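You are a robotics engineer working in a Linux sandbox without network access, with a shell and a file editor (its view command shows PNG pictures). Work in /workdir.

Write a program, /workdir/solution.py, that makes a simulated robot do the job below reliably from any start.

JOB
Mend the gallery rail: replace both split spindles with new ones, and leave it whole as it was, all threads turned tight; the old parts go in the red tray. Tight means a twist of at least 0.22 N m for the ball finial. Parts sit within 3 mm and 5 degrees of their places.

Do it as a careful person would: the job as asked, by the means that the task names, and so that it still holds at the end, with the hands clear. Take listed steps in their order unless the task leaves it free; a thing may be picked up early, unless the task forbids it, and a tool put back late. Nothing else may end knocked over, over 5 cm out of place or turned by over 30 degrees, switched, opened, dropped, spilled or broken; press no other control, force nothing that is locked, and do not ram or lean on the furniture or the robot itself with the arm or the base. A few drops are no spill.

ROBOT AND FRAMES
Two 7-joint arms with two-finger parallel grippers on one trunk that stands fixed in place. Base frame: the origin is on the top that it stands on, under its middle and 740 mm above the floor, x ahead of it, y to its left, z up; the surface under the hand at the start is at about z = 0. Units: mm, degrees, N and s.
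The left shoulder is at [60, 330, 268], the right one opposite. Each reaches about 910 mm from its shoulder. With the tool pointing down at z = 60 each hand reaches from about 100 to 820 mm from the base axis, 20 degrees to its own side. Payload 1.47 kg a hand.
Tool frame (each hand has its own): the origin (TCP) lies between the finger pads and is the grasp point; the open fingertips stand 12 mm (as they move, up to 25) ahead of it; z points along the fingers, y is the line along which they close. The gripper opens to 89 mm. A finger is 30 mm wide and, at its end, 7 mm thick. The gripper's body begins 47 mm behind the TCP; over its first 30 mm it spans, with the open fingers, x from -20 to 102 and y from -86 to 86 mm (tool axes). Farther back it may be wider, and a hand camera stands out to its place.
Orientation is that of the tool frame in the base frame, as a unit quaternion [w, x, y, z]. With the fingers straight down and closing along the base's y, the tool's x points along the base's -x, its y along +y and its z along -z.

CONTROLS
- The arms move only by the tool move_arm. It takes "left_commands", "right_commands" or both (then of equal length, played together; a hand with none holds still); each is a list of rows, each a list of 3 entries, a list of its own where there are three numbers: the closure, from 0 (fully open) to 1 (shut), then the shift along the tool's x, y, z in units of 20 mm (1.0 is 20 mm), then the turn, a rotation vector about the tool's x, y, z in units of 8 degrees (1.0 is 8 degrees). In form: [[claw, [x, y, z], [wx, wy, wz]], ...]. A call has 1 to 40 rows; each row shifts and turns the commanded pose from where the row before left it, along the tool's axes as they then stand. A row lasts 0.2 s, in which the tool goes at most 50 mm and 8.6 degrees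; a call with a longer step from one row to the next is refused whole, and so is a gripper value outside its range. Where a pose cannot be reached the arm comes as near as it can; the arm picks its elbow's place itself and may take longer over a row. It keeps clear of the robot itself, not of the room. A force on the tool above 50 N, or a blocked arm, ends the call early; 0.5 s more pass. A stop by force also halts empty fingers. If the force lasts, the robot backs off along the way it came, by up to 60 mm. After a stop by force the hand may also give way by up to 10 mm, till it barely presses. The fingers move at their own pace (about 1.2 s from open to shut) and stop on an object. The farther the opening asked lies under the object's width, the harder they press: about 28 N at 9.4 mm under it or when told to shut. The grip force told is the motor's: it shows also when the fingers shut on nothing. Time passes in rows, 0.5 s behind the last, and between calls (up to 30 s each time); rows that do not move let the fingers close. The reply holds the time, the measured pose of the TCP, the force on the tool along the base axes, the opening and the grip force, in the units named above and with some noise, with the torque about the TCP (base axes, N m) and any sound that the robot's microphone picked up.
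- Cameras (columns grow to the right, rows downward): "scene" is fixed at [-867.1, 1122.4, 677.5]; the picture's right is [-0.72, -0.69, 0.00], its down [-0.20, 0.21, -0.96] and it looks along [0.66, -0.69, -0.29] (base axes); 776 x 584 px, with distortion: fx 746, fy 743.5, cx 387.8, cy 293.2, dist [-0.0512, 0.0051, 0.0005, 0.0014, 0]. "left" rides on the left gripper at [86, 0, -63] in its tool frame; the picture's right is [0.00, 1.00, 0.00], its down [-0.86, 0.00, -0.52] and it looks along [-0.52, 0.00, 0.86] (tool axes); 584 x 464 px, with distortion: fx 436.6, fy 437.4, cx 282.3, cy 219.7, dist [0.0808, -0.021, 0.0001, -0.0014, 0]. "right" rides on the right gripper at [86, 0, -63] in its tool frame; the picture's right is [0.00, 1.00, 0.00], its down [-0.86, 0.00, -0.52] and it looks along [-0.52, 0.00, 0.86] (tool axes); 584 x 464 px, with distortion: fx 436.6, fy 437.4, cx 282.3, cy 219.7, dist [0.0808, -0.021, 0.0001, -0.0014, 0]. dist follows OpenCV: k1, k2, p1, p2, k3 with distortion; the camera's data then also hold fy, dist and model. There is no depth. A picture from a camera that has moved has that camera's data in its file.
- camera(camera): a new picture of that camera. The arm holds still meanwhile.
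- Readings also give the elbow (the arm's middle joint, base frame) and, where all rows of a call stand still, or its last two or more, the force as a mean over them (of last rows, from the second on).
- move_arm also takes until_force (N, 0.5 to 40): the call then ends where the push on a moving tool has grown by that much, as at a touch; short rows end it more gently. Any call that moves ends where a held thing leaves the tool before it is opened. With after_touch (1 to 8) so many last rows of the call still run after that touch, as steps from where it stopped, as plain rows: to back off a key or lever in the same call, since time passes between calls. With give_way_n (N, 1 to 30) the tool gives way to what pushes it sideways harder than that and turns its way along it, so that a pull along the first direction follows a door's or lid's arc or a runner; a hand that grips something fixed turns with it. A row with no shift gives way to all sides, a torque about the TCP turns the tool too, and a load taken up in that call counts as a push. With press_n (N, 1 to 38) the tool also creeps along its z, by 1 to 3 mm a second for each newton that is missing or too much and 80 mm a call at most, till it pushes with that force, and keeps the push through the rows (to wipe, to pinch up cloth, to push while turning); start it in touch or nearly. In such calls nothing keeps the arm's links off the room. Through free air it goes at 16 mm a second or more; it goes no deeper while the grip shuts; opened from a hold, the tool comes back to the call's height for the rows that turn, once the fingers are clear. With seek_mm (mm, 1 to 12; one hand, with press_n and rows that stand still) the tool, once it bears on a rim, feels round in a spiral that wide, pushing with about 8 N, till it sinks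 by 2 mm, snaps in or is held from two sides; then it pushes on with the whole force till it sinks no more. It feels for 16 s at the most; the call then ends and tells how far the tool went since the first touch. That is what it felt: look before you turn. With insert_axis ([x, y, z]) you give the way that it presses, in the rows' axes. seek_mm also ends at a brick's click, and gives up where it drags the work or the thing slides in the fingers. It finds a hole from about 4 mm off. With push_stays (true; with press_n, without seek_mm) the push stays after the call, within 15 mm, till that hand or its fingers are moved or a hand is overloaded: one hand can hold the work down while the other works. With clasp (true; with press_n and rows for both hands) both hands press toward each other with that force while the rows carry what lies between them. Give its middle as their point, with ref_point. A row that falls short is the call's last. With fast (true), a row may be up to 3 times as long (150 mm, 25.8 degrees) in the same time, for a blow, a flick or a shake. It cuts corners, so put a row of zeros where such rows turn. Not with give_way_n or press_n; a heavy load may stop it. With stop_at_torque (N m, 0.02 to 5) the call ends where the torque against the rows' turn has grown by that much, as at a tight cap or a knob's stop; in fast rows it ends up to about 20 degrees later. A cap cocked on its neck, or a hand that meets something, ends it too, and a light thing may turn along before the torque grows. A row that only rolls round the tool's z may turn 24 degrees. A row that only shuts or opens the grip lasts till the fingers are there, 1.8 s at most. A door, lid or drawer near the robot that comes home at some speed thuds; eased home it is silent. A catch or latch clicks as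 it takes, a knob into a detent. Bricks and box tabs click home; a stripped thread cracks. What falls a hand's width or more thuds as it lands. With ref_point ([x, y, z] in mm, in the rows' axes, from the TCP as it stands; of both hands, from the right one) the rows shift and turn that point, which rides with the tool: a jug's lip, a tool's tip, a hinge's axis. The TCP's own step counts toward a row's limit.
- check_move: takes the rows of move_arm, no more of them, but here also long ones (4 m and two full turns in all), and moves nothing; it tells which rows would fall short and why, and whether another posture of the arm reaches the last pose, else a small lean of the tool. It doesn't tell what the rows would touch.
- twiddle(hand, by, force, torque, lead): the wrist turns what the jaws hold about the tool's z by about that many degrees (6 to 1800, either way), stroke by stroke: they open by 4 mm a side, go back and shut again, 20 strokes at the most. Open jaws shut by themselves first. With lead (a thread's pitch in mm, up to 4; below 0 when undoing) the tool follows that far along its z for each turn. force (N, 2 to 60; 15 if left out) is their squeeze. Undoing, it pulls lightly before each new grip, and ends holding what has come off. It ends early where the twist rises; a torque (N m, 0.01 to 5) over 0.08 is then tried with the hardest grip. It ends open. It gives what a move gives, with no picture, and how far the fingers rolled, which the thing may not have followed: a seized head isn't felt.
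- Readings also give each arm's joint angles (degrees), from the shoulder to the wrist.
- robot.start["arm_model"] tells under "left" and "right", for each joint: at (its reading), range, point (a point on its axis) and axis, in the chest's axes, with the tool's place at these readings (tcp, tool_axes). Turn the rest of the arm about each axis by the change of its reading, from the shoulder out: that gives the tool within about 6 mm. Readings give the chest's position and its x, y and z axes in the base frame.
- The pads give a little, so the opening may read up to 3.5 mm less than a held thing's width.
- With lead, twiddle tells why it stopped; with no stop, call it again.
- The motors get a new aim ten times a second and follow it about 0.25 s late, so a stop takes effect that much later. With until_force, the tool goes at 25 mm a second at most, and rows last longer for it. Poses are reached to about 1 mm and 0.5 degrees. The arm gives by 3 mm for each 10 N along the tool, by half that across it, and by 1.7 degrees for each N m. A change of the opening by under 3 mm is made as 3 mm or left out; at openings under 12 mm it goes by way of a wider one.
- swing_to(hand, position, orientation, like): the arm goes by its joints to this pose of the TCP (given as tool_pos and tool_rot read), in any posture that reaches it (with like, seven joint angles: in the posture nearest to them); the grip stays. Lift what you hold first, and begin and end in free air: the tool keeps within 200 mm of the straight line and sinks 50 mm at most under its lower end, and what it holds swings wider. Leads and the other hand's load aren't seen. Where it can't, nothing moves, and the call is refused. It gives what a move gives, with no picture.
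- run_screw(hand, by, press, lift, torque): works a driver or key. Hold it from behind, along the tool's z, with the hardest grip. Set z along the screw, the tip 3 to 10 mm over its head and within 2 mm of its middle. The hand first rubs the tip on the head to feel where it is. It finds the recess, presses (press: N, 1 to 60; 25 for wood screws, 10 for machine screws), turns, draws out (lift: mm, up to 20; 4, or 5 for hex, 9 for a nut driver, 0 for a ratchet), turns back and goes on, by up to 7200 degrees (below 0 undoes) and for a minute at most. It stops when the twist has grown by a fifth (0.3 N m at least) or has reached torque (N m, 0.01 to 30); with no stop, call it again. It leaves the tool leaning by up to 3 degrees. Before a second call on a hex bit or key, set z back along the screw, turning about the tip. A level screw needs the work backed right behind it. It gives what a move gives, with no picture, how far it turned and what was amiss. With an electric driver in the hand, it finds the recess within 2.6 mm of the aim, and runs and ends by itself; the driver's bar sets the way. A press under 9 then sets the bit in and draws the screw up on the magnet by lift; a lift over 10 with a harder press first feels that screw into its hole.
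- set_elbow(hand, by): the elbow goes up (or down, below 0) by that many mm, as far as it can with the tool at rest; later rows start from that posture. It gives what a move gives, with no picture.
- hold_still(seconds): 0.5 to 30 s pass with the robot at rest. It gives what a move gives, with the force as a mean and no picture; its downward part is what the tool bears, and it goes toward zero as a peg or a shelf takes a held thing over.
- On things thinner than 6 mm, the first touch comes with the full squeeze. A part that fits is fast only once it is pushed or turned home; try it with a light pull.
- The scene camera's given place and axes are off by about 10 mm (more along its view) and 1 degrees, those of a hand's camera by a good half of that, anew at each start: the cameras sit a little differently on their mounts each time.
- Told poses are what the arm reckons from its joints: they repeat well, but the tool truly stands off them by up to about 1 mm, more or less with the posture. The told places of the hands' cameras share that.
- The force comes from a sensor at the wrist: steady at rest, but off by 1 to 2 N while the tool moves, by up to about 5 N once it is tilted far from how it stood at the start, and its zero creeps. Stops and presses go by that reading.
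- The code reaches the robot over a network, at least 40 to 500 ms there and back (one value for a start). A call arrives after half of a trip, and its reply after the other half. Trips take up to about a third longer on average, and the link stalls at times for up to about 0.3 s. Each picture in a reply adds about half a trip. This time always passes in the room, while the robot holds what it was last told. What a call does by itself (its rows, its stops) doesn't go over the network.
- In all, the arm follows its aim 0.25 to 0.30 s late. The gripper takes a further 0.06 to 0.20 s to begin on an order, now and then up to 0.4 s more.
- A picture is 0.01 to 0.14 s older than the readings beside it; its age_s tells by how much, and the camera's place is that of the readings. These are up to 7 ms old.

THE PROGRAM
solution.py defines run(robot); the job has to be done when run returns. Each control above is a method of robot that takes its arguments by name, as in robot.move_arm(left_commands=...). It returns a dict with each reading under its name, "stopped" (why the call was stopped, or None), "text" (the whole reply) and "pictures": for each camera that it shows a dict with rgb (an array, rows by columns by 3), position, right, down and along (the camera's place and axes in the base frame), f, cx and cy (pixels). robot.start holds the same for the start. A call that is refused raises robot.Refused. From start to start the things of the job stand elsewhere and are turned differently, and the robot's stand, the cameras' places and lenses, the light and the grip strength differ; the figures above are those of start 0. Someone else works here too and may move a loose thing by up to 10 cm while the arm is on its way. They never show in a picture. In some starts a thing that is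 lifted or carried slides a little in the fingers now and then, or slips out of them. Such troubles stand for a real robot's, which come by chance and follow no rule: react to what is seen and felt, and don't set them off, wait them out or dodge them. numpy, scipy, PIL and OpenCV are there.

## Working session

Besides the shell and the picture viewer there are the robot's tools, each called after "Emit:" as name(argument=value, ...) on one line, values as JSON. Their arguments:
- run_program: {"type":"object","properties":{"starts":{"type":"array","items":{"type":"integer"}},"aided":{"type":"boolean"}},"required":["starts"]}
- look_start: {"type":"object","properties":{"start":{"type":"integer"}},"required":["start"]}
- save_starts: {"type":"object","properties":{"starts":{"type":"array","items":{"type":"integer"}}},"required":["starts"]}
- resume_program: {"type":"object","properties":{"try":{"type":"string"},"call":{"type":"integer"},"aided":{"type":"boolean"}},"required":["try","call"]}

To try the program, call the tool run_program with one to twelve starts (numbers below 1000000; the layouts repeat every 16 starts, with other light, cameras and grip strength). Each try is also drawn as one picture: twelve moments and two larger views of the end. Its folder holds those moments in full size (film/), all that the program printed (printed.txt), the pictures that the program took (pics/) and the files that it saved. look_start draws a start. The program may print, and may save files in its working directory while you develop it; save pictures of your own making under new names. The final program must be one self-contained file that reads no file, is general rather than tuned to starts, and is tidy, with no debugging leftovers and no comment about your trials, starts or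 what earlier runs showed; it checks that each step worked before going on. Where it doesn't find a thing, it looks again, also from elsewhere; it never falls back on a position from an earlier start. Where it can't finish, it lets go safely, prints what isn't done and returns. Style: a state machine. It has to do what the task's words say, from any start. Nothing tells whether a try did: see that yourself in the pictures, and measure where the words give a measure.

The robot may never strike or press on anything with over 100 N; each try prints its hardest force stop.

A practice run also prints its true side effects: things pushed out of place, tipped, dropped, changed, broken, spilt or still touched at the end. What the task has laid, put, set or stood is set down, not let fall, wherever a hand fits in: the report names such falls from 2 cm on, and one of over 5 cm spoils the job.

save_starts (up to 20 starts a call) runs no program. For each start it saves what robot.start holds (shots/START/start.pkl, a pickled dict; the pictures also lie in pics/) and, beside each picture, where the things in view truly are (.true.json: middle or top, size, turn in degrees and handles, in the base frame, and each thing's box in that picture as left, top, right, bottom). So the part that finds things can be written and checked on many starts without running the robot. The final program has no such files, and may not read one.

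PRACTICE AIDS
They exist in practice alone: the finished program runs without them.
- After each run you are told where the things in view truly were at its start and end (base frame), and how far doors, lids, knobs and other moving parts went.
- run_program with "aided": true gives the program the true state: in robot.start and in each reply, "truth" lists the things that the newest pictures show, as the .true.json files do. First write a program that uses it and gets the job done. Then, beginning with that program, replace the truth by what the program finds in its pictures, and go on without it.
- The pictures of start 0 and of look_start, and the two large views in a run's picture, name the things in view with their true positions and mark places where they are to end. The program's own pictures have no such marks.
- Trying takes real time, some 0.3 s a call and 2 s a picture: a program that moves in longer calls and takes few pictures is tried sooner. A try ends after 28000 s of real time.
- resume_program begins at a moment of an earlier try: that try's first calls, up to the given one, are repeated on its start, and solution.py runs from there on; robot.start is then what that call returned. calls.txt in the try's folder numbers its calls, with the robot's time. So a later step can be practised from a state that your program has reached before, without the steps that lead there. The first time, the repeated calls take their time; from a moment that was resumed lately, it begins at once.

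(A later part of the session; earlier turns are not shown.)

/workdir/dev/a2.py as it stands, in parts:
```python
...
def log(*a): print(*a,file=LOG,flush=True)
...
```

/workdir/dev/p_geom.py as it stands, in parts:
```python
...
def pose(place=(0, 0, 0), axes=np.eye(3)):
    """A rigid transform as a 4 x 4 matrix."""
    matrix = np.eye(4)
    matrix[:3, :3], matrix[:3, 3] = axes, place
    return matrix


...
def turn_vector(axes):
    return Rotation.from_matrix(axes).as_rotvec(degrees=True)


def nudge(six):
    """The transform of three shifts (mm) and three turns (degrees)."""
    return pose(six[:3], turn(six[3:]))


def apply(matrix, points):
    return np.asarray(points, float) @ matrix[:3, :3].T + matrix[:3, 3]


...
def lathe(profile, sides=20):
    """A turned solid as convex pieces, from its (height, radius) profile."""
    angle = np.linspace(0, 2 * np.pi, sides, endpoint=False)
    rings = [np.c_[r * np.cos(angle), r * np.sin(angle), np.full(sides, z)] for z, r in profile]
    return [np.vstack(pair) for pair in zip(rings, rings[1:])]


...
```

View /workdir/view/m.png

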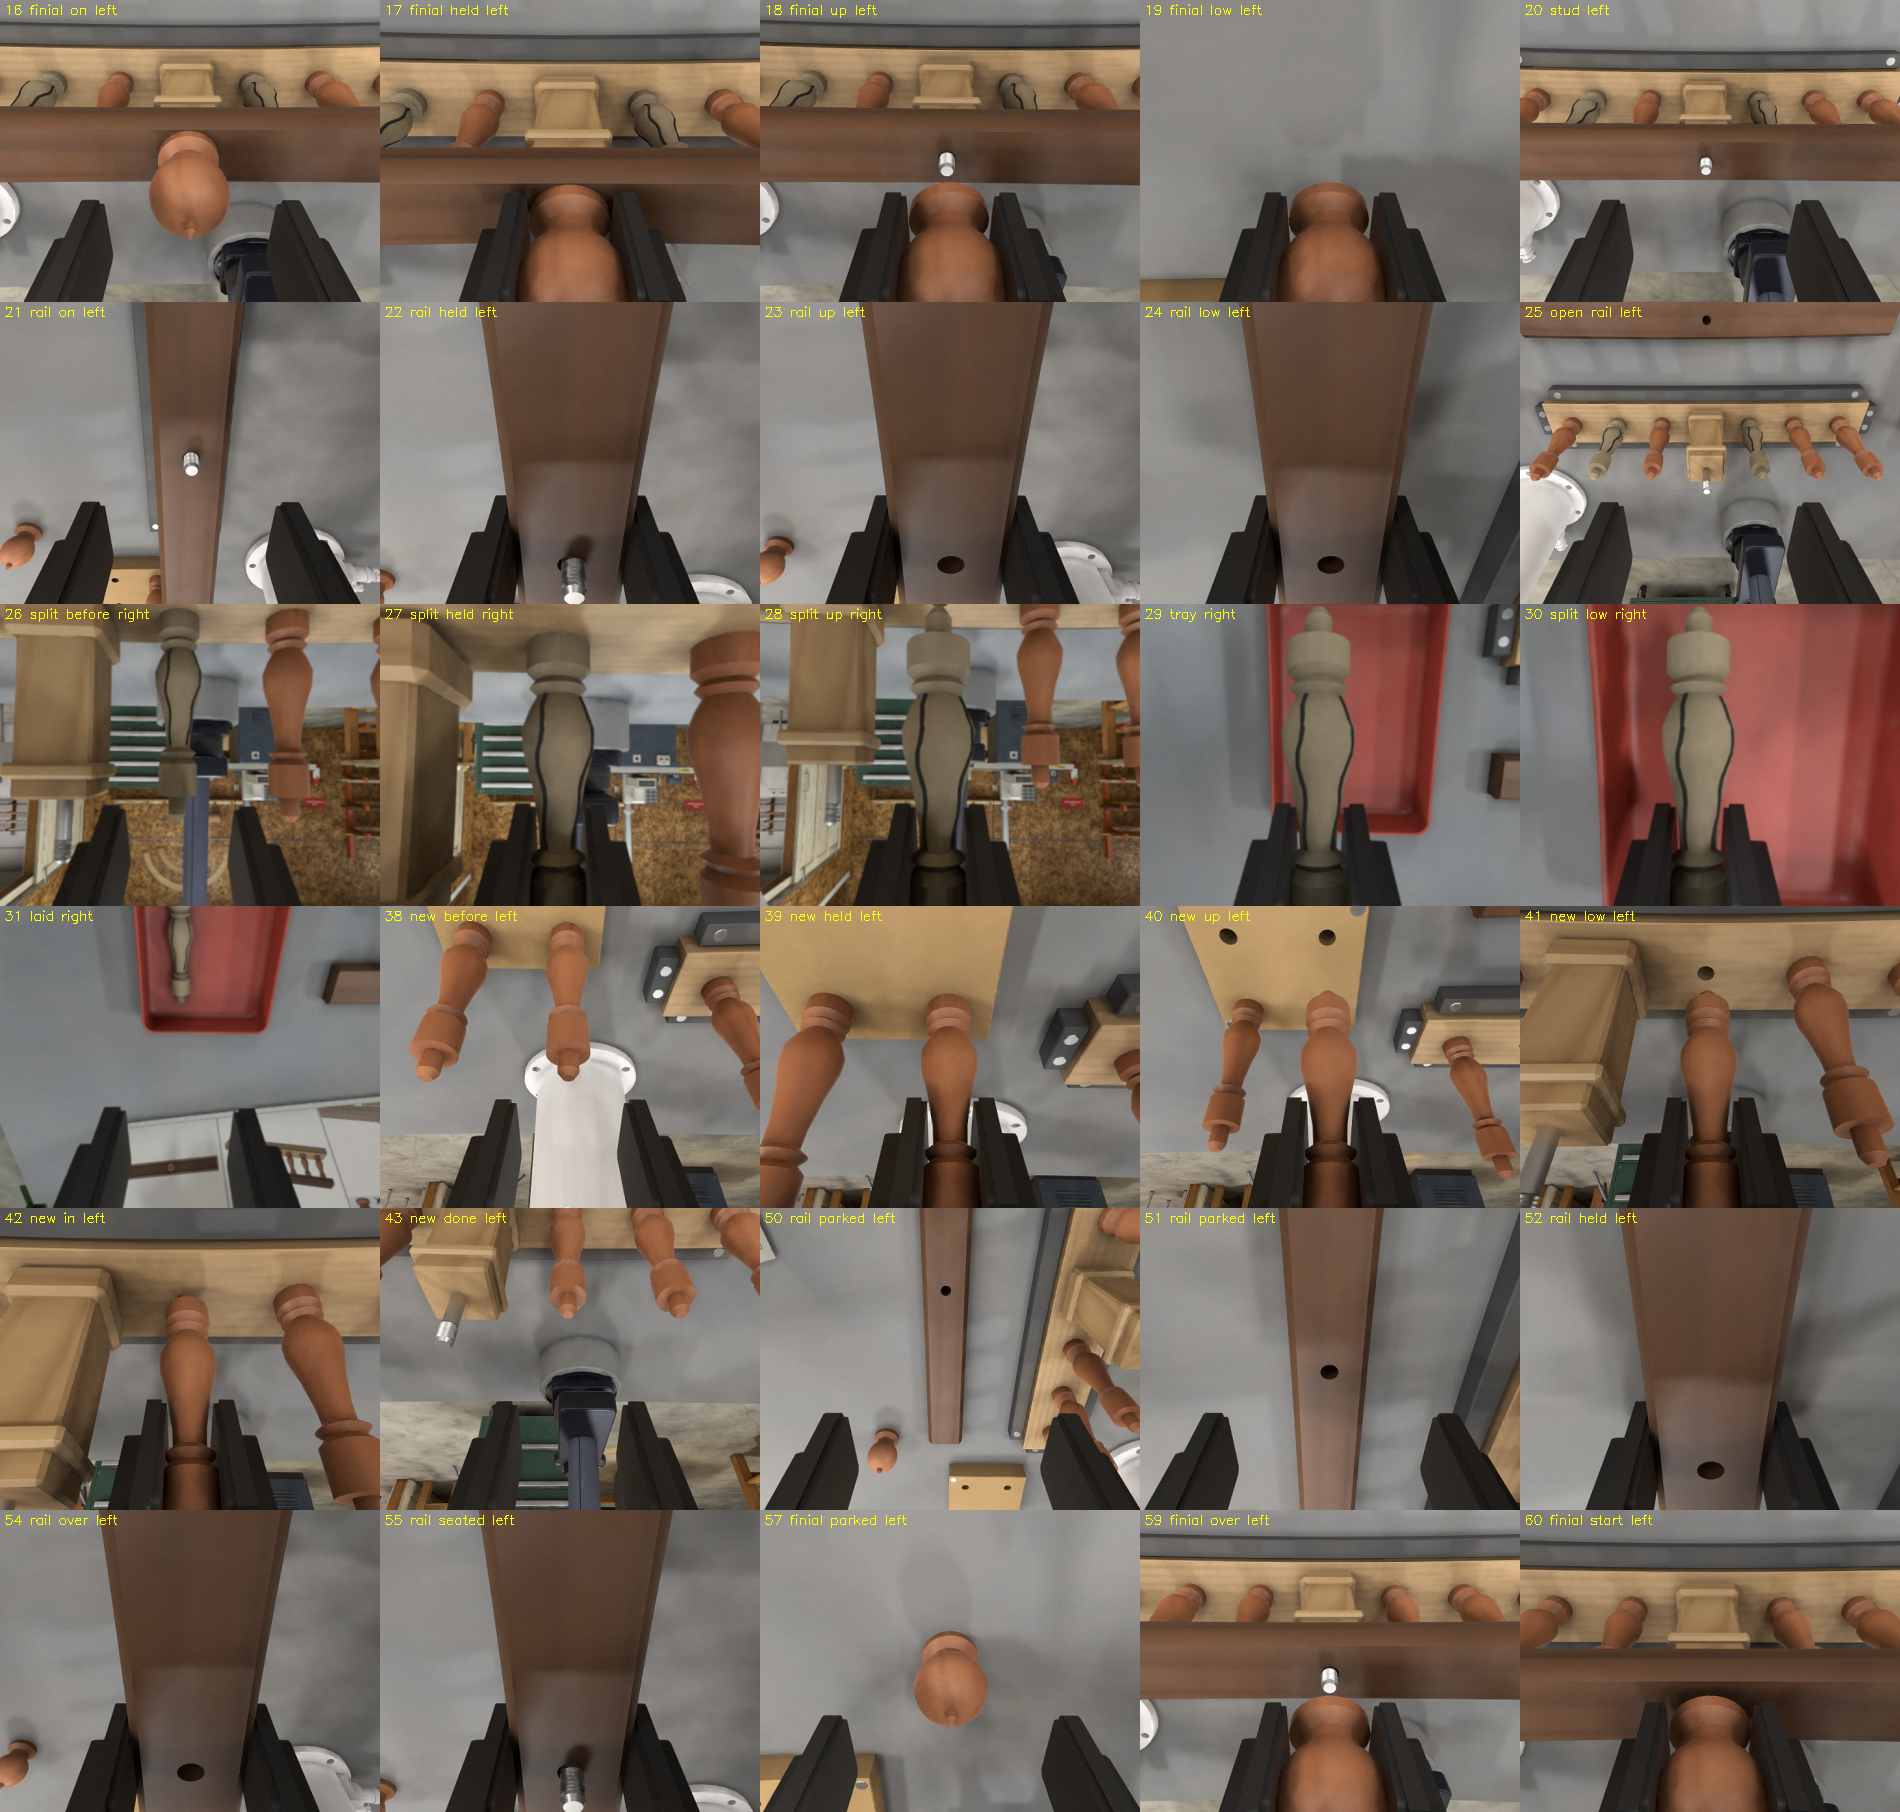

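```bash
cd /workdir && cat > dev/p_parts.py <<'E'


# ---------------------------------------------------------------- the parts

SPINDLE = [(0, 2.3), (3, 4.3), (10, 4.3), (10, 10.3), (18.5, 10.3), (21.5, 7.5), (24.5, 9.3), (27, 7), (34, 10.3), (42, 12),
           (49, 11), (56, 9), (67, 7), (77, 6.1), (80, 8.3), (83, 6.5), (86, 9.5), (102, 9.5), (102, 4.3), (110, 4.3), (113, 2.3)]
FINIAL = [(0, 15.5), (4, 15.5), (8, 12), (12, 10), (16, 11.5), (20, 14.7), (24, 16.4), (28.5, 17), (33, 16.4), (37, 14.7),
          (41, 11.5), (44, 7), (45.5, 3), (48, 3), (50, 1.5)]
SHAPES = {
    'spindle': lathe(SPINDLE),
    'socketed': lathe(SPINDLE[3:]),
    'finial': lathe(FINIAL),
    'handrail': bar([(0, 19.5), (14, 19.5), (20, 15)], 190, 12),
    'base': bar([(0, 28), (20, 28)], 195, 12),
    'post': bar([(20, 18), (112, 18)], 18) + bar([(20, 22), (35, 22)], 22) + bar([(98, 22), (105, 22)], 22),
    'tray': bar([(0, 65), (40, 65)], 95),
}
TINTS = {'new': (0.53, 0.43), 'split': (0.1, 0.29), 'dark': (0.4, 0.4), 'pale': (0.18, 0.44), 'red': (1.0, 0.2)}


class Part:
    def __init__(self, shape, tint, where):
        self.shape, self.tint, self.pose = shape, tint, where

    @property
    def place(self):
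        return self.pose[:3, 3]
E
cat > dev/p_vision.py <<'E'


# ---------------------------------------------------------------- vision

class Eye:
    """What is learnt about a hand camera: how it truly sits, and how it shows grey."""

    def __init__(self):
        self.mount, self.grey = np.eye(4), None


class View:
    """One undistorted picture of a hand camera."""

    def __init__(self, picture, eye, tool, opening):
        self.eye, self.tool = eye, tool
        self.focal, self.centre = np.array([picture['f'], picture['fy']]), np.array([picture['cx'], picture['cy']])
        lens = np.array([[self.focal[0], 0, self.centre[0]], [0, self.focal[1], self.centre[1]], [0, 0, 1]])
        self.told = pose(picture['position'], np.c_[picture['right'], picture['down'], picture['along']])
        raw = np.dstack([picture['rgb'], np.ones(picture['rgb'].shape[:2])]).astype(np.float32)
        flat = cv2.undistort(raw, lens, np.array(picture['dist']))
        self.rgb = cv2.GaussianBlur(flat[..., :3], (0, 0), 0.7)
        logs = np.log(self.rgb + 4)
        tint = logs[..., :2] - logs[..., 1:]
        if eye.grey is None:
            eye.grey = np.median(tint, axis=(0, 1))
        self.tint, self.shade = tint - eye.grey, logs.mean(axis=2)
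        self.blind = (flat[..., 3] < 0.99).astype(np.uint8)
        for side in (-1, 1):
            finger = [(x, side * (opening / 2 + y), z) for x in (-17, 17) for y, z in [(-2, 27), (11, 27), (-2, -30), (45, -30)]]
            self.paint(self.blind, [np.array(finger)], tool, 1)
        self.blind = cv2.dilate(self.blind, np.ones((5, 5), np.uint8), borderValue=1)

    @property
    def camera(self):
        return self.told @ self.eye.mount

    def project(self, points, where=np.eye(4)):
        """Pixels and depths of points that are given in the frame `where`."""
        local = apply(inverse(self.camera) @ where, points)
        return local[..., :2] / np.maximum(local[..., 2:], 1) * self.focal + self.centre, local[..., 2]

    def paint(self, canvas, pieces, where, value):
        """Fills the outlines of convex pieces; returns each one's corners, in space and in the picture."""
        outlines = []
        for piece in pieces:
            pixels, depth = self.project(piece, where)
            if depth.min() > 15:
                order = cv2.convexHull(pixels.astype(np.float32), returnPoints=False)[:, 0]
                cv2.fillConvexPoly(canvas, np.rint(pixels[order] * 16).astype(np.int32), value, shift=4)
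                outlines.append((piece[order], pixels[order]))
        return outlines

    def draw(self, parts):
        """Paints the parts from back to front. Returns the layer that shows in each pixel (0 for none),
        and for each part its layer and outlines."""
        layers, drawn = np.zeros(self.blind.shape, np.uint8), {}
        order = sorted(parts, key=lambda part: length(part.place - self.camera[:3, 3]) / -100 + part.place[2])
        for layer, part in enumerate(order, 1):
            drawn[part] = layer, self.paint(layers, SHAPES[part.shape], part.pose, layer)
        layers[self.blind > 0] = 255
        return layers, drawn


def read(image, pixels, outside=0, smooth=cv2.INTER_NEAREST):
    """The image's values at a table of pixel places."""
    return cv2.remap(image, pixels.astype(np.float32), None, smooth, borderValue=outside)


def likeness(tint, name):
    return np.exp(-0.5 * np.sum(((tint - TINTS[name]) / 0.15) ** 2, axis=-1))


def outline_points(layers, layer, outlines, gap=3.0):
    """Points on a part's visible outline: in its own frame, in the picture, and their outward normals."""
    found = [np.zeros((0, 7))]
    for corners, pixels in outlines:
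        closed = np.c_[corners, pixels][np.r_[:len(pixels), 0]]
        sides = np.diff(closed, axis=0)
        sizes = length(sides[:, 3:], axis=1)
        ends = np.cumsum(sizes)
        marks = np.arange(gap / 2, ends[-1], gap)
        side = np.searchsorted(ends, marks)
        share = 1 - (ends[side] - marks) / sizes[side]
        normals = sides[side][:, [4, 3]] * [1, -1] / sizes[side, None]
        found.append(np.c_[closed[side] + share[:, None] * sides[side], normals])
    found = np.vstack(found)
    found = found[np.abs(found[:, 3:5] - np.array(layers.shape[::-1]) / 2).max(axis=1) < max(layers.shape) / 2]
    if not len(found):
        return found[:, :3], found[:, 5:]
    across = read(layers, found[:, None, 3:5] + np.array([-1.5, 1.3, 3.5])[:, None] * found[:, None, 5:], 255)
    free = (across[:, 0] == layer) & (across[:, 1:] < layer).all(axis=1)
    return found[free, :3], found[free, 5:]


def find_edges(view, pixels, normals, tint, reach):
    """Along each normal, the offset of the best edge that has the given tint inside, and its weight."""
    steps = np.arange(-reach - 4, reach + 5)
    lines = pixels[:, None] + steps[:, None] * normals[:, None]
    rgb, tints, shade = (read(image, lines, 0, cv2.INTER_LINEAR) for image in (view.rgb, view.tint.astype(np.float32), view.shade))
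    colours = ndimage.uniform_filter1d(np.dstack([tints, 0.35 * shade]), 3, axis=1)
    inside, outside = colours[:, 2:-6], colours[:, 6:-2]
    slope = length(rgb[:, 2:] - rgb[:, :-2], axis=2)
    before, at, after = slope[:, 2:-4], slope[:, 3:-3], slope[:, 4:-2]
    own, other = likeness(inside[..., :2], tint), likeness(outside[..., :2], tint)
    score = np.minimum(length(inside - outside, axis=2) / 0.25, 1) * np.sqrt(own) * np.clip(0.5 + own - other, 0, 1)
    score *= (at >= before) & (at > after) & (read(view.blind, lines, 1)[:, 4:-4] == 0)
    best = np.arange(len(pixels)), np.argmax(score * np.exp(-0.5 * (steps[4:-4] / reach) ** 2), axis=1)
    fine = 0.5 * (before[best] - after[best]) / np.minimum(before[best] - 2 * at[best] + after[best], -1e-3)
    return steps[4:-4][best[1]] + np.clip(fine, -0.5, 0.5), score[best]


def fit(views, parts, spread, scene=(), reaches=(8, 5, 3, 2), mount_spread=(0,) * 6):
    """Moves the parts as one, about the first one's frame, until their outlines lie on the pictures' edges.
    `spread` tells how far each of the six motions is expected to go, `mount_spread` the same for the camera
    on its hand. Returns the share of the outlines that the pictures bear out."""
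    frame, eye = parts[0].pose, views[0].eye
    within, mount = [inverse(frame) @ part.pose for part in parts], eye.mount
    scale = np.r_[spread, mount_spread].astype(float)
    free = np.eye(12)[:, scale > 0] * scale[:, None]

    def arrange(values):
        motion = free @ values
        moved = frame @ nudge(motion[:6])
        for part, own in zip(parts, within):
            part.pose = moved @ own
        eye.mount = mount @ nudge(motion[6:])
        return moved

    def misses(values):
        moved = arrange(values)
        return np.concatenate([np.sum((view.project(points, moved)[0] - targets) * normals, axis=1)
                               for view, points, normals, targets in matches])

    values = np.zeros(free.shape[1])
    for reach in reaches:
        matches, weights = [], []
        for view in views:
            layers, drawn = view.draw({*parts, *scene})
            for part, own in zip(parts, within):
                points, normals = outline_points(layers, *drawn[part])
                if len(points):
                    pixels = view.project(points, part.pose)[0]
                    offsets, scores = find_edges(view, pixels, normals, part.tint, reach)
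                    matches.append((view, apply(own, points), normals, pixels + offsets[:, None] * normals))
                    weights.append(scores)
        if not matches:
            return 0.0
        weights = np.concatenate(weights)
        for _ in range(4):
            miss = misses(values)
            slopes = np.array([misses(values + 1e-3 * step) - miss for step in np.eye(len(values))]).T / 1e-3
            trust = weights / (1 + (miss / (0.3 * reach)) ** 2) / (0.8 * reach) ** 2
            values -= np.linalg.solve(slopes.T @ (trust[:, None] * slopes) + np.eye(len(values)), slopes.T @ (trust * miss) + values)
        miss = misses(values)
    return float(np.mean((weights > 0.15) & (np.abs(miss) < 1.5)))
E
cat > dev/h.py <<'E'
import pickle,time,glob,sys,os
for f in ['p_geom','p_parts','p_vision']: exec(open(f'/workdir/dev/{f}.py').read())
np.set_printoptions(precision=2,suppress=True,linewidth=170)
STARTS=[6,7,8,9,10,11,12,13,14,15,17]
def load(st):
    D=pickle.load(open(f'/workdir/runs/010_start{st}/data.pkl','rb')); eyes={'left':Eye(),'right':Eye()}
    for d in D:
        d['mk']=lambda d=d: View(d['pic'],eyes[d['side']],pose(d['p'],d['R']),d['open'])
    for s in eyes: [d for d in D if d['side']==s][0]['mk']()
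    return D,eyes
def truth(d,name): return [t for t in d['truth'] if t['name']==name]
def rail(c,split=(-55,110)):
    F=pose([c[0],c[1],0]); P=dict(base=Part('base','pale',F),post=Part('post','pale',F@pose([0,0,0.1])),hand=Part('handrail','dark',F@pose([0,0,112])),fin=Part('finial','new',F@pose([0,0,132])))
    for y in (-165,-110,-55,55,110,165): P[y]=Part('socketed','split' if y in split else 'new',F@pose([0,y,10]))
    return P
def show(v,parts,scene=(),sc=1,reach=3,crop=None):
    im=cv2.resize(np.clip(v.rgb,0,255).astype(np.uint8)[...,::-1],None,fx=sc,fy=sc,interpolation=cv2.INTER_CUBIC).copy()
    b=cv2.resize(v.blind,None,fx=sc,fy=sc,interpolation=cv2.INTER_NEAREST); im[b>0,0]=np.maximum(im[b>0,0],90)
    L,dr=v.draw({*parts,*scene})
    for p in parts:
        pts,n=outline_points(L,*dr[p])
        if not len(pts): continue
        px=v.project(pts,p.pose)[0]; o,s=find_edges(v,px,n,p.tint,reach)
        for q,oo,ss in zip(px,o,s):
            col=(0,255,0) if ss>0.15 and abs(oo)<1.5 else (0,255,255) if ss>0.15 else (255,0,255)
            cv2.circle(im,tuple(np.rint(((q+.5)*sc-.5)*8).astype(int).tolist()),6 if sc>1 else 3,col,-1,shift=3)
    return im
def mont(ims,cols,out='/workdir/view/m.png'):
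    ims=list(ims); h=max(i.shape[0] for i in ims); w=max(i.shape[1] for i in ims)
    ims=[cv2.copyMakeBorder(i,0,h-i.shape[0],0,w-i.shape[1],0) for i in ims]
    while len(ims)%cols: ims.append(np.zeros_like(ims[0]))
    cv2.imwrite(out,np.vstack([np.hstack(ims[i:i+cols]) for i in range(0,len(ims),cols)]))
def six(T): return np.r_[T[:3,3],turn_vector(T[:3,:3])]
def calib(D,side,off=(0,0)):
    V=[d['mk']() for d in D if d['tag']=='cal' and d['side']==side]
    c=np.array(truth(D[4],'ball finial')[0]['centre'][:2]); P=rail(c+off); parts=list(P.values())
    s=fit(V,parts,(10,10,1,0,0,3),reaches=(20,14,9,5,3,2,2),mount_spread=(4,4,5,.7,.7,.7))
    return V,P,s,c
E
cat > dev/t1.py <<'E'
exec(open('/workdir/dev/h.py').read())
for st in STARTS:
    D,eyes=load(st)
    for side in ('right','left'):
        t=time.time(); V,P,s,c=calib(D,side,(3,-3))
        print(st,side,'%.2f'%s,six(P['base'].pose)-np.r_[c,0,0,0,0],six(eyes[side].mount),'%.1fs'%(time.time()-t))
    if st==6: mont([show(v,list(P.values()),sc=1.6) for v in V],2)
E
python dev/t1.py
```

```text
6 right 0.71 [0.21 0.43 0.69 0.   0.   0.11] [ 0.27 -2.12 10.84  0.53  0.41 -0.72] 1.4s
6 left 0.71 [-0.36 -0.2   0.47  0.    0.   -0.09] [-2.68 -0.2   9.74  0.07  0.08 -0.02] 1.4s
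7 right 0.71 [ 1.07  0.99  0.4   0.    0.   -0.17] [-1.74 -1.42 -7.45 -0.34  0.66 -0.67] 1.4s
7 left 0.72 [ 0.39 -0.41  0.45  0.    0.    0.11] [-0.08 -2.66  4.93 -0.17  0.39  0.34] 1.3s
8 right 0.72 [ 0.62 -0.38  0.53  0.    0.    0.2 ] [-0.19  3.18  0.35  0.8   0.45  0.21] 1.3s
8 left 0.72 [-0.42  0.28  0.61  0.    0.    0.09] [ 0.93 -3.22 -4.96  0.33  0.2  -0.02] 1.4s
9 right 0.72 [-0.61  0.17 -0.34  0.    0.   -0.34] [  1.9    1.93 -10.94   0.26  -0.54   0.29] 1.3s
9 left 0.71 [-0.79  1.5   1.38  0.    0.    0.36] [ 3.6   2.07  0.61  0.63 -0.33 -0.47] 1.2s
10 right 0.72 [ 1.03 -0.76  0.26  0.    0.    0.09] [-0.14 -0.78 15.41  0.49 -0.16  0.18] 1.4s
10 left 0.72 [-0.44 -0.89 -0.19  0.    0.    0.01] [-0.45  0.42 11.95 -0.01  0.23 -0.11] 1.2s
11 right 0.75 [ 1.08 -0.69  0.23  0.    0.   -0.09] [ 5.69  3.17 -5.92  0.15 -0.31 -0.48] 1.3s
11 left 0.71 [-0.11 -0.52  0.23  0.    0.    0.05] [-0.09  8.71  0.3   0.84 -0.49  0.28] 1.3s
12 right 0.72 [0.47 0.43 0.8  0.   0.   0.21] [ 2.21 -0.43 -0.88 -0.17  0.    0.42] 1.3s
12 left 0.73 [-0.63 -0.7   1.01  0.    0.    0.13] [-4.39  5.62 18.26  0.4  -0.52  0.09] 1.3s
13 right 0.72 [-0.85  1.29 -0.31  0.    0.    0.04] [-4.33  1.21 -0.6   0.19 -0.02 -0.49] 1.2s
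13 left 0.70 [ 1.38 -0.6  -0.69  0.    0.   -0.08] [-4.68  3.26  0.13 -0.42  1.04 -0.09] 1.4s
14 right 0.73 [-0.04 -0.8   0.44  0.    0.   -0.29] [ 7.21  3.78  0.8  -0.22 -0.19 -0.52] 1.3s
14 left 0.68 [-0.69  1.74  1.48  0.    0.   -0.36] [ 1.81 -1.43 -4.08 -0.23  0.08  0.58] 1.3s
15 right 0.74 [-1.15 -0.53  0.82  0.    0.    0.15] [ 4.22  1.03 -9.    0.48 -0.06 -0.51] 1.3s
15 left 0.71 [-0.4  -0.56  1.27  0.    0.    0.37] [-1.93  4.79  6.43 -0.15  0.42  0.14] 1.5s
17 right 0.69 [-0.01 -0.82  0.19  0.    0.    0.2 ] [ 1.86  3.46 -5.85  0.14  0.13  0.32] 1.3s
17 left 0.73 [-0.27 -0.02  0.66  0.    0.    0.2 ] [ 0.25 -3.27 12.37  0.27 -0.33 -0.15] 1.4s
```

View /workdir/view/m.png

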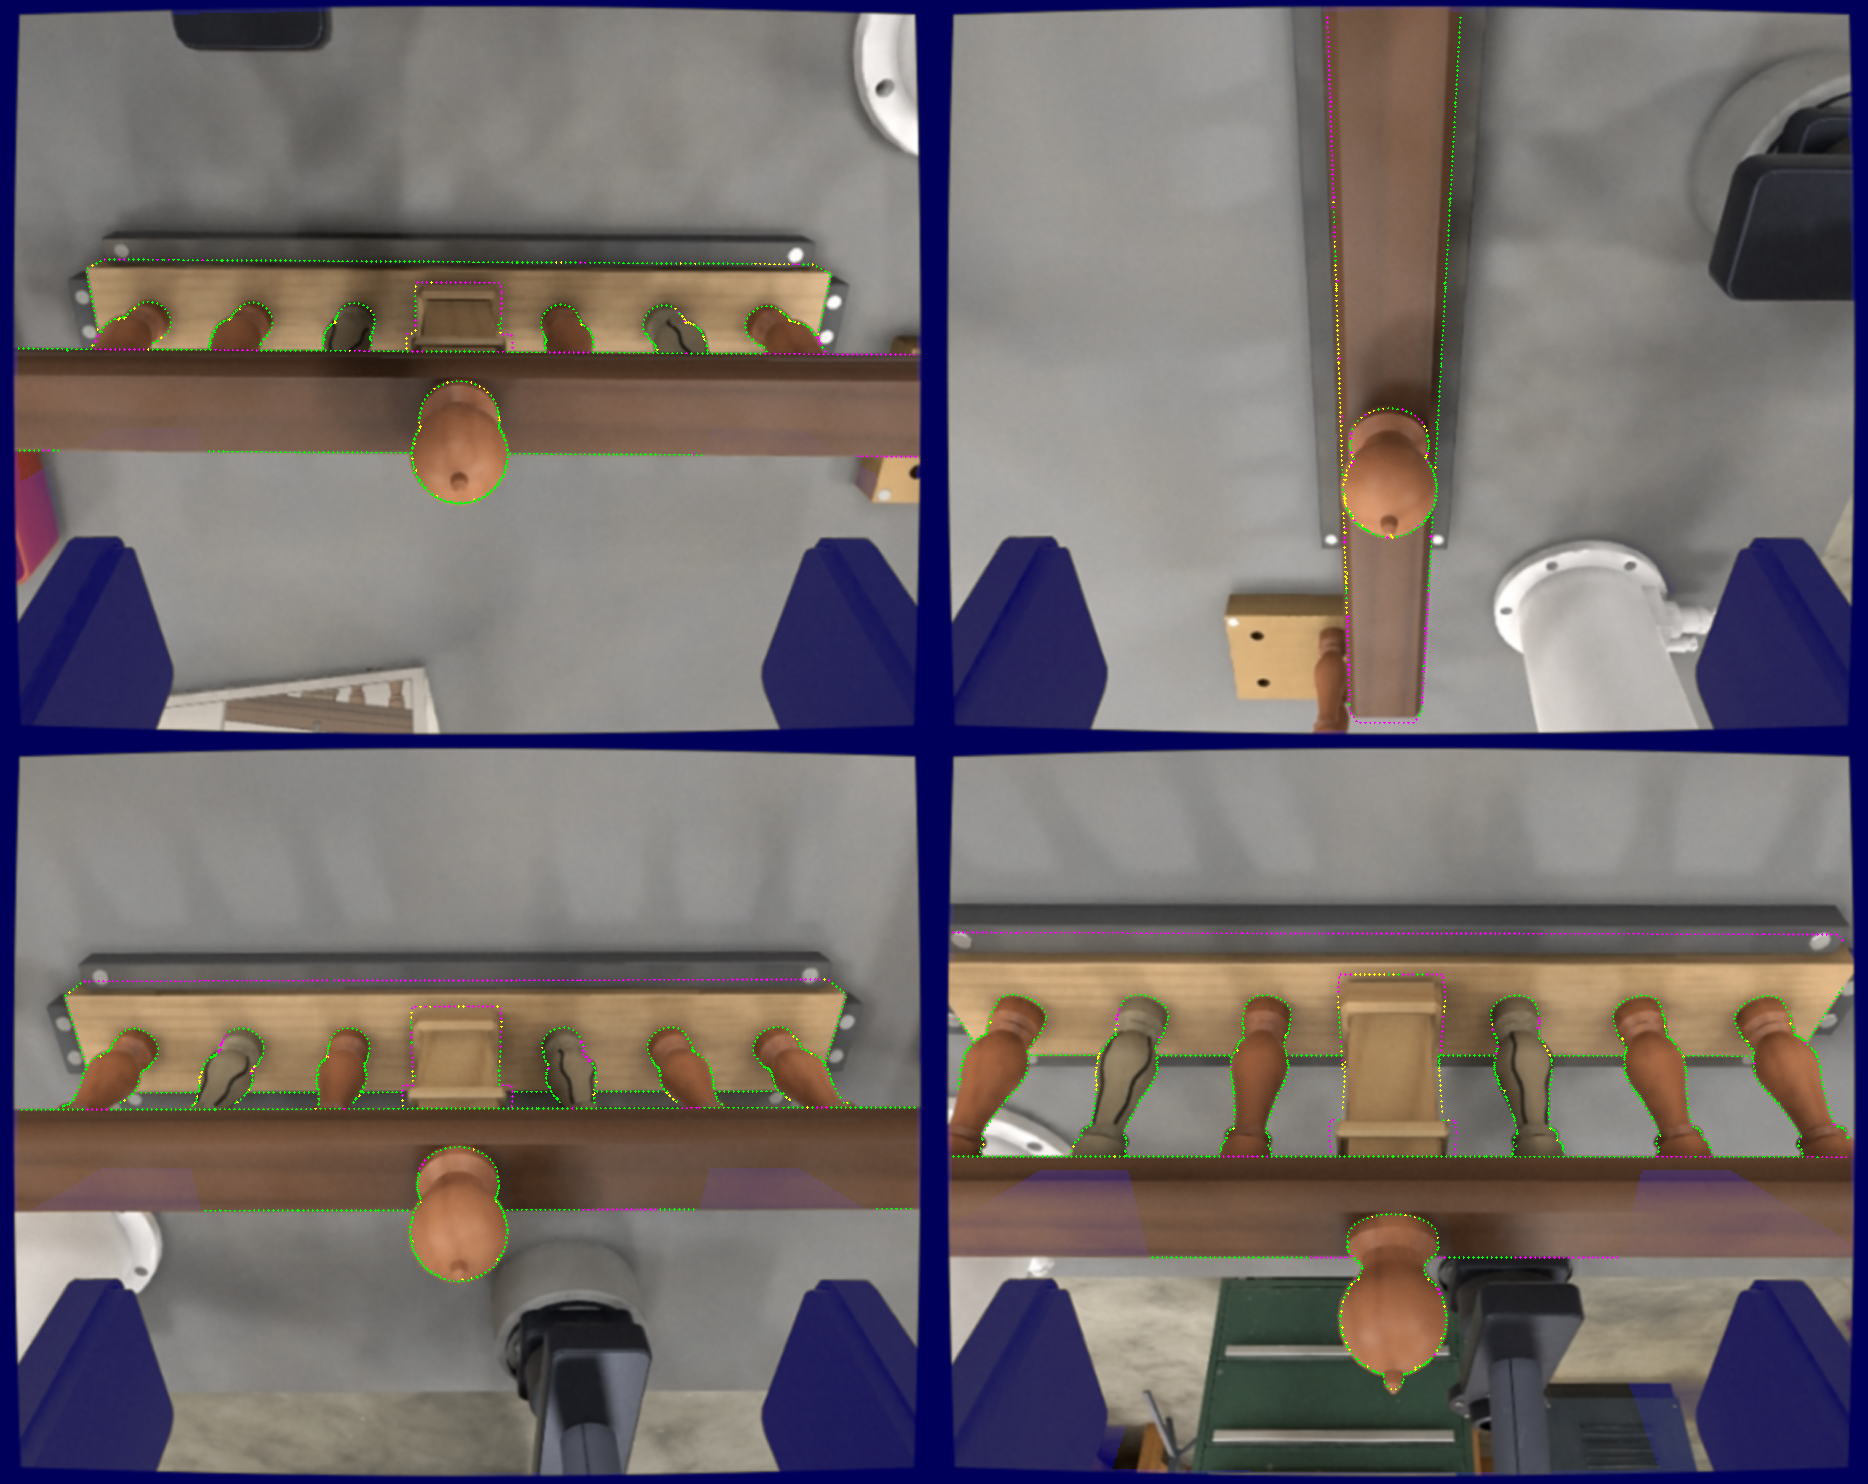

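```bash
cd /workdir && cat > dev/t2.py <<'E'
exec(open('/workdir/dev/h.py').read())
# focal scan: support and residual as a function of the focal scale
SHAPES['base']=bar([(12,28),(20,28)],195,12)
def rms(V,parts,scene):
    out=[]
    for v in V:
        L,dr=v.draw({*parts,*scene})
        for p in parts:
            pts,n=outline_points(L,*dr[p])
            if len(pts):
                o,s=find_edges(v,v.project(pts,p.pose)[0],n,p.tint,3); out+=list(np.minimum(np.abs(o[s>.15]),2))
    return np.mean(out)
for st in [6,9,10,12,17]:
    D,eyes=load(st)
    for side in ('right','left'):
        V,P,s,c=calib(D,side); res=[]
        parts=[P['base']]+[p for k,p in P.items() if k not in('base','post','hand')]
        V+=[d['mk']() for d in D if d['side']==side and d['tag'] in ('finial on',)]+[d['mk']() for d in D if d['side']==side and d['tag']=='over'][2:3]
        f0=V[0].focal.copy()
        for k in (.96,.98,1,1.02,1.04):
            for v in V: v.focal=f0*k
            fit(V,parts,(10,10,1,0,0,3),scene=list(P.values()),reaches=(9,5,3,2,2),mount_spread=(4,4,10,.7,.7,.7))
            res.append('%.2f(%.0f)'%(rms(V,parts,list(P.values())),eyes[side].mount[2,3]))
        print(st,side,*res)
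E
python dev/t2.py
```

```text
6 right 0.82(21) 0.75(15) 0.75(9) 0.82(3) 0.87(-3)
6 left 0.84(21) 0.76(14) 0.74(9) 0.87(2) 0.97(-4)
9 right 0.71(-0) 0.65(-7) 0.67(-13) 0.72(-19) 0.78(-25)
9 left 0.84(12) 0.74(5) 0.73(-1) 0.81(-7) 0.90(-14)
10 right 0.74(26) 0.68(20) 0.67(14) 0.74(8) 0.83(3)
10 left 0.85(23) 0.79(16) 0.83(10) 0.89(4) 0.93(-2)
12 right 0.72(10) 0.66(3) 0.65(-3) 0.71(-8) 0.79(-14)
12 left 0.81(29) 0.78(22) 0.77(16) 0.91(10) 0.99(4)
17 right 0.81(6) 0.75(-1) 0.75(-8) 0.79(-14) 0.82(-20)
17 left 0.83(23) 0.78(17) 0.76(11) 0.86(4) 0.96(-2)
```

```bash
cd /workdir && cat > dev/t3.py <<'E'
exec(open('/workdir/dev/h.py').read())
SHAPES['base']=bar([(12,28),(20,28)],195,12)
D,eyes=load(11)
for side in ('right','left'):
    V,P,s,c=calib(D,side)
    if side=='right': PR=P
ims=[]
v=D[26]['mk'](); 
for y in (-55,-110): print(fit([v],[PR[y]],(3,3,3,2,2,0)),six(PR[y].pose))
ims.append(show(v,[PR[-55],PR[-110],PR['post']],sc=2.2)[:750,0:1200])
v=D[38]['mk'](); S=[Part('socketed','new',pose(np.array([242,c[1]+y,8]))) for y in (272,328)]
for p in S: print(fit([v],[p],(3,3,3,2,2,0)),six(p.pose))
ims.append(show(v,S,sc=2.2)[:750,0:800])
v=D[16]['mk'](); print(fit([v],[P['fin']],(3,3,3,1,1,0)),six(P['fin'].pose))
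ims.append(show(v,[P['fin'],P['hand'],P['post']],sc=2.2)[100:850,50:1250])
v=D[17]['mk'](); print(fit([v],[P['fin']],(3,3,3,1,1,0)),six(P['fin'].pose))
ims.append(show(v,[P['fin'],P['hand'],P['post']],sc=2.2)[250:1000,250:1050])
cv2.imwrite('view/m.png',np.vstack([np.hstack(ims[:2]),np.hstack(ims[2:])]))
E
python dev/t3.py; ls runs/006_start2/pics runs/007_start2/pics runs/003_start2/pics | grep png | tr '\n' ' '
```

```text
0.758364312267658 [201.9   18.62   9.87  -0.11   1.73  -0.14]
0.8471074380165289 [202.68 -37.53  10.19  -0.13   0.05  -0.14]
0.8678571428571429 [240.61 346.59   7.96   0.01   0.73   0.  ]
0.8422939068100358 [240.3  403.23   7.64   0.46   0.62   0.  ]
0.9285714285714286 [205.98  74.52 135.26   0.09   0.83   0.05]
0.9629629629629629 [205.77  74.7  134.41   0.04   0.89   0.05]
000_left.png 000_right.png 000_scene.png 006_left.png 008_left.png 011_left.png 013_left.png 015_left.png 018_left.png 068_right.png 070_right.png 075_left.png 079_left.png 081_left.png 084_left.png 086_left.png 088_left.png 094_left.png 096_left.png 100_right.png 071_right.png 073_right.png 
```

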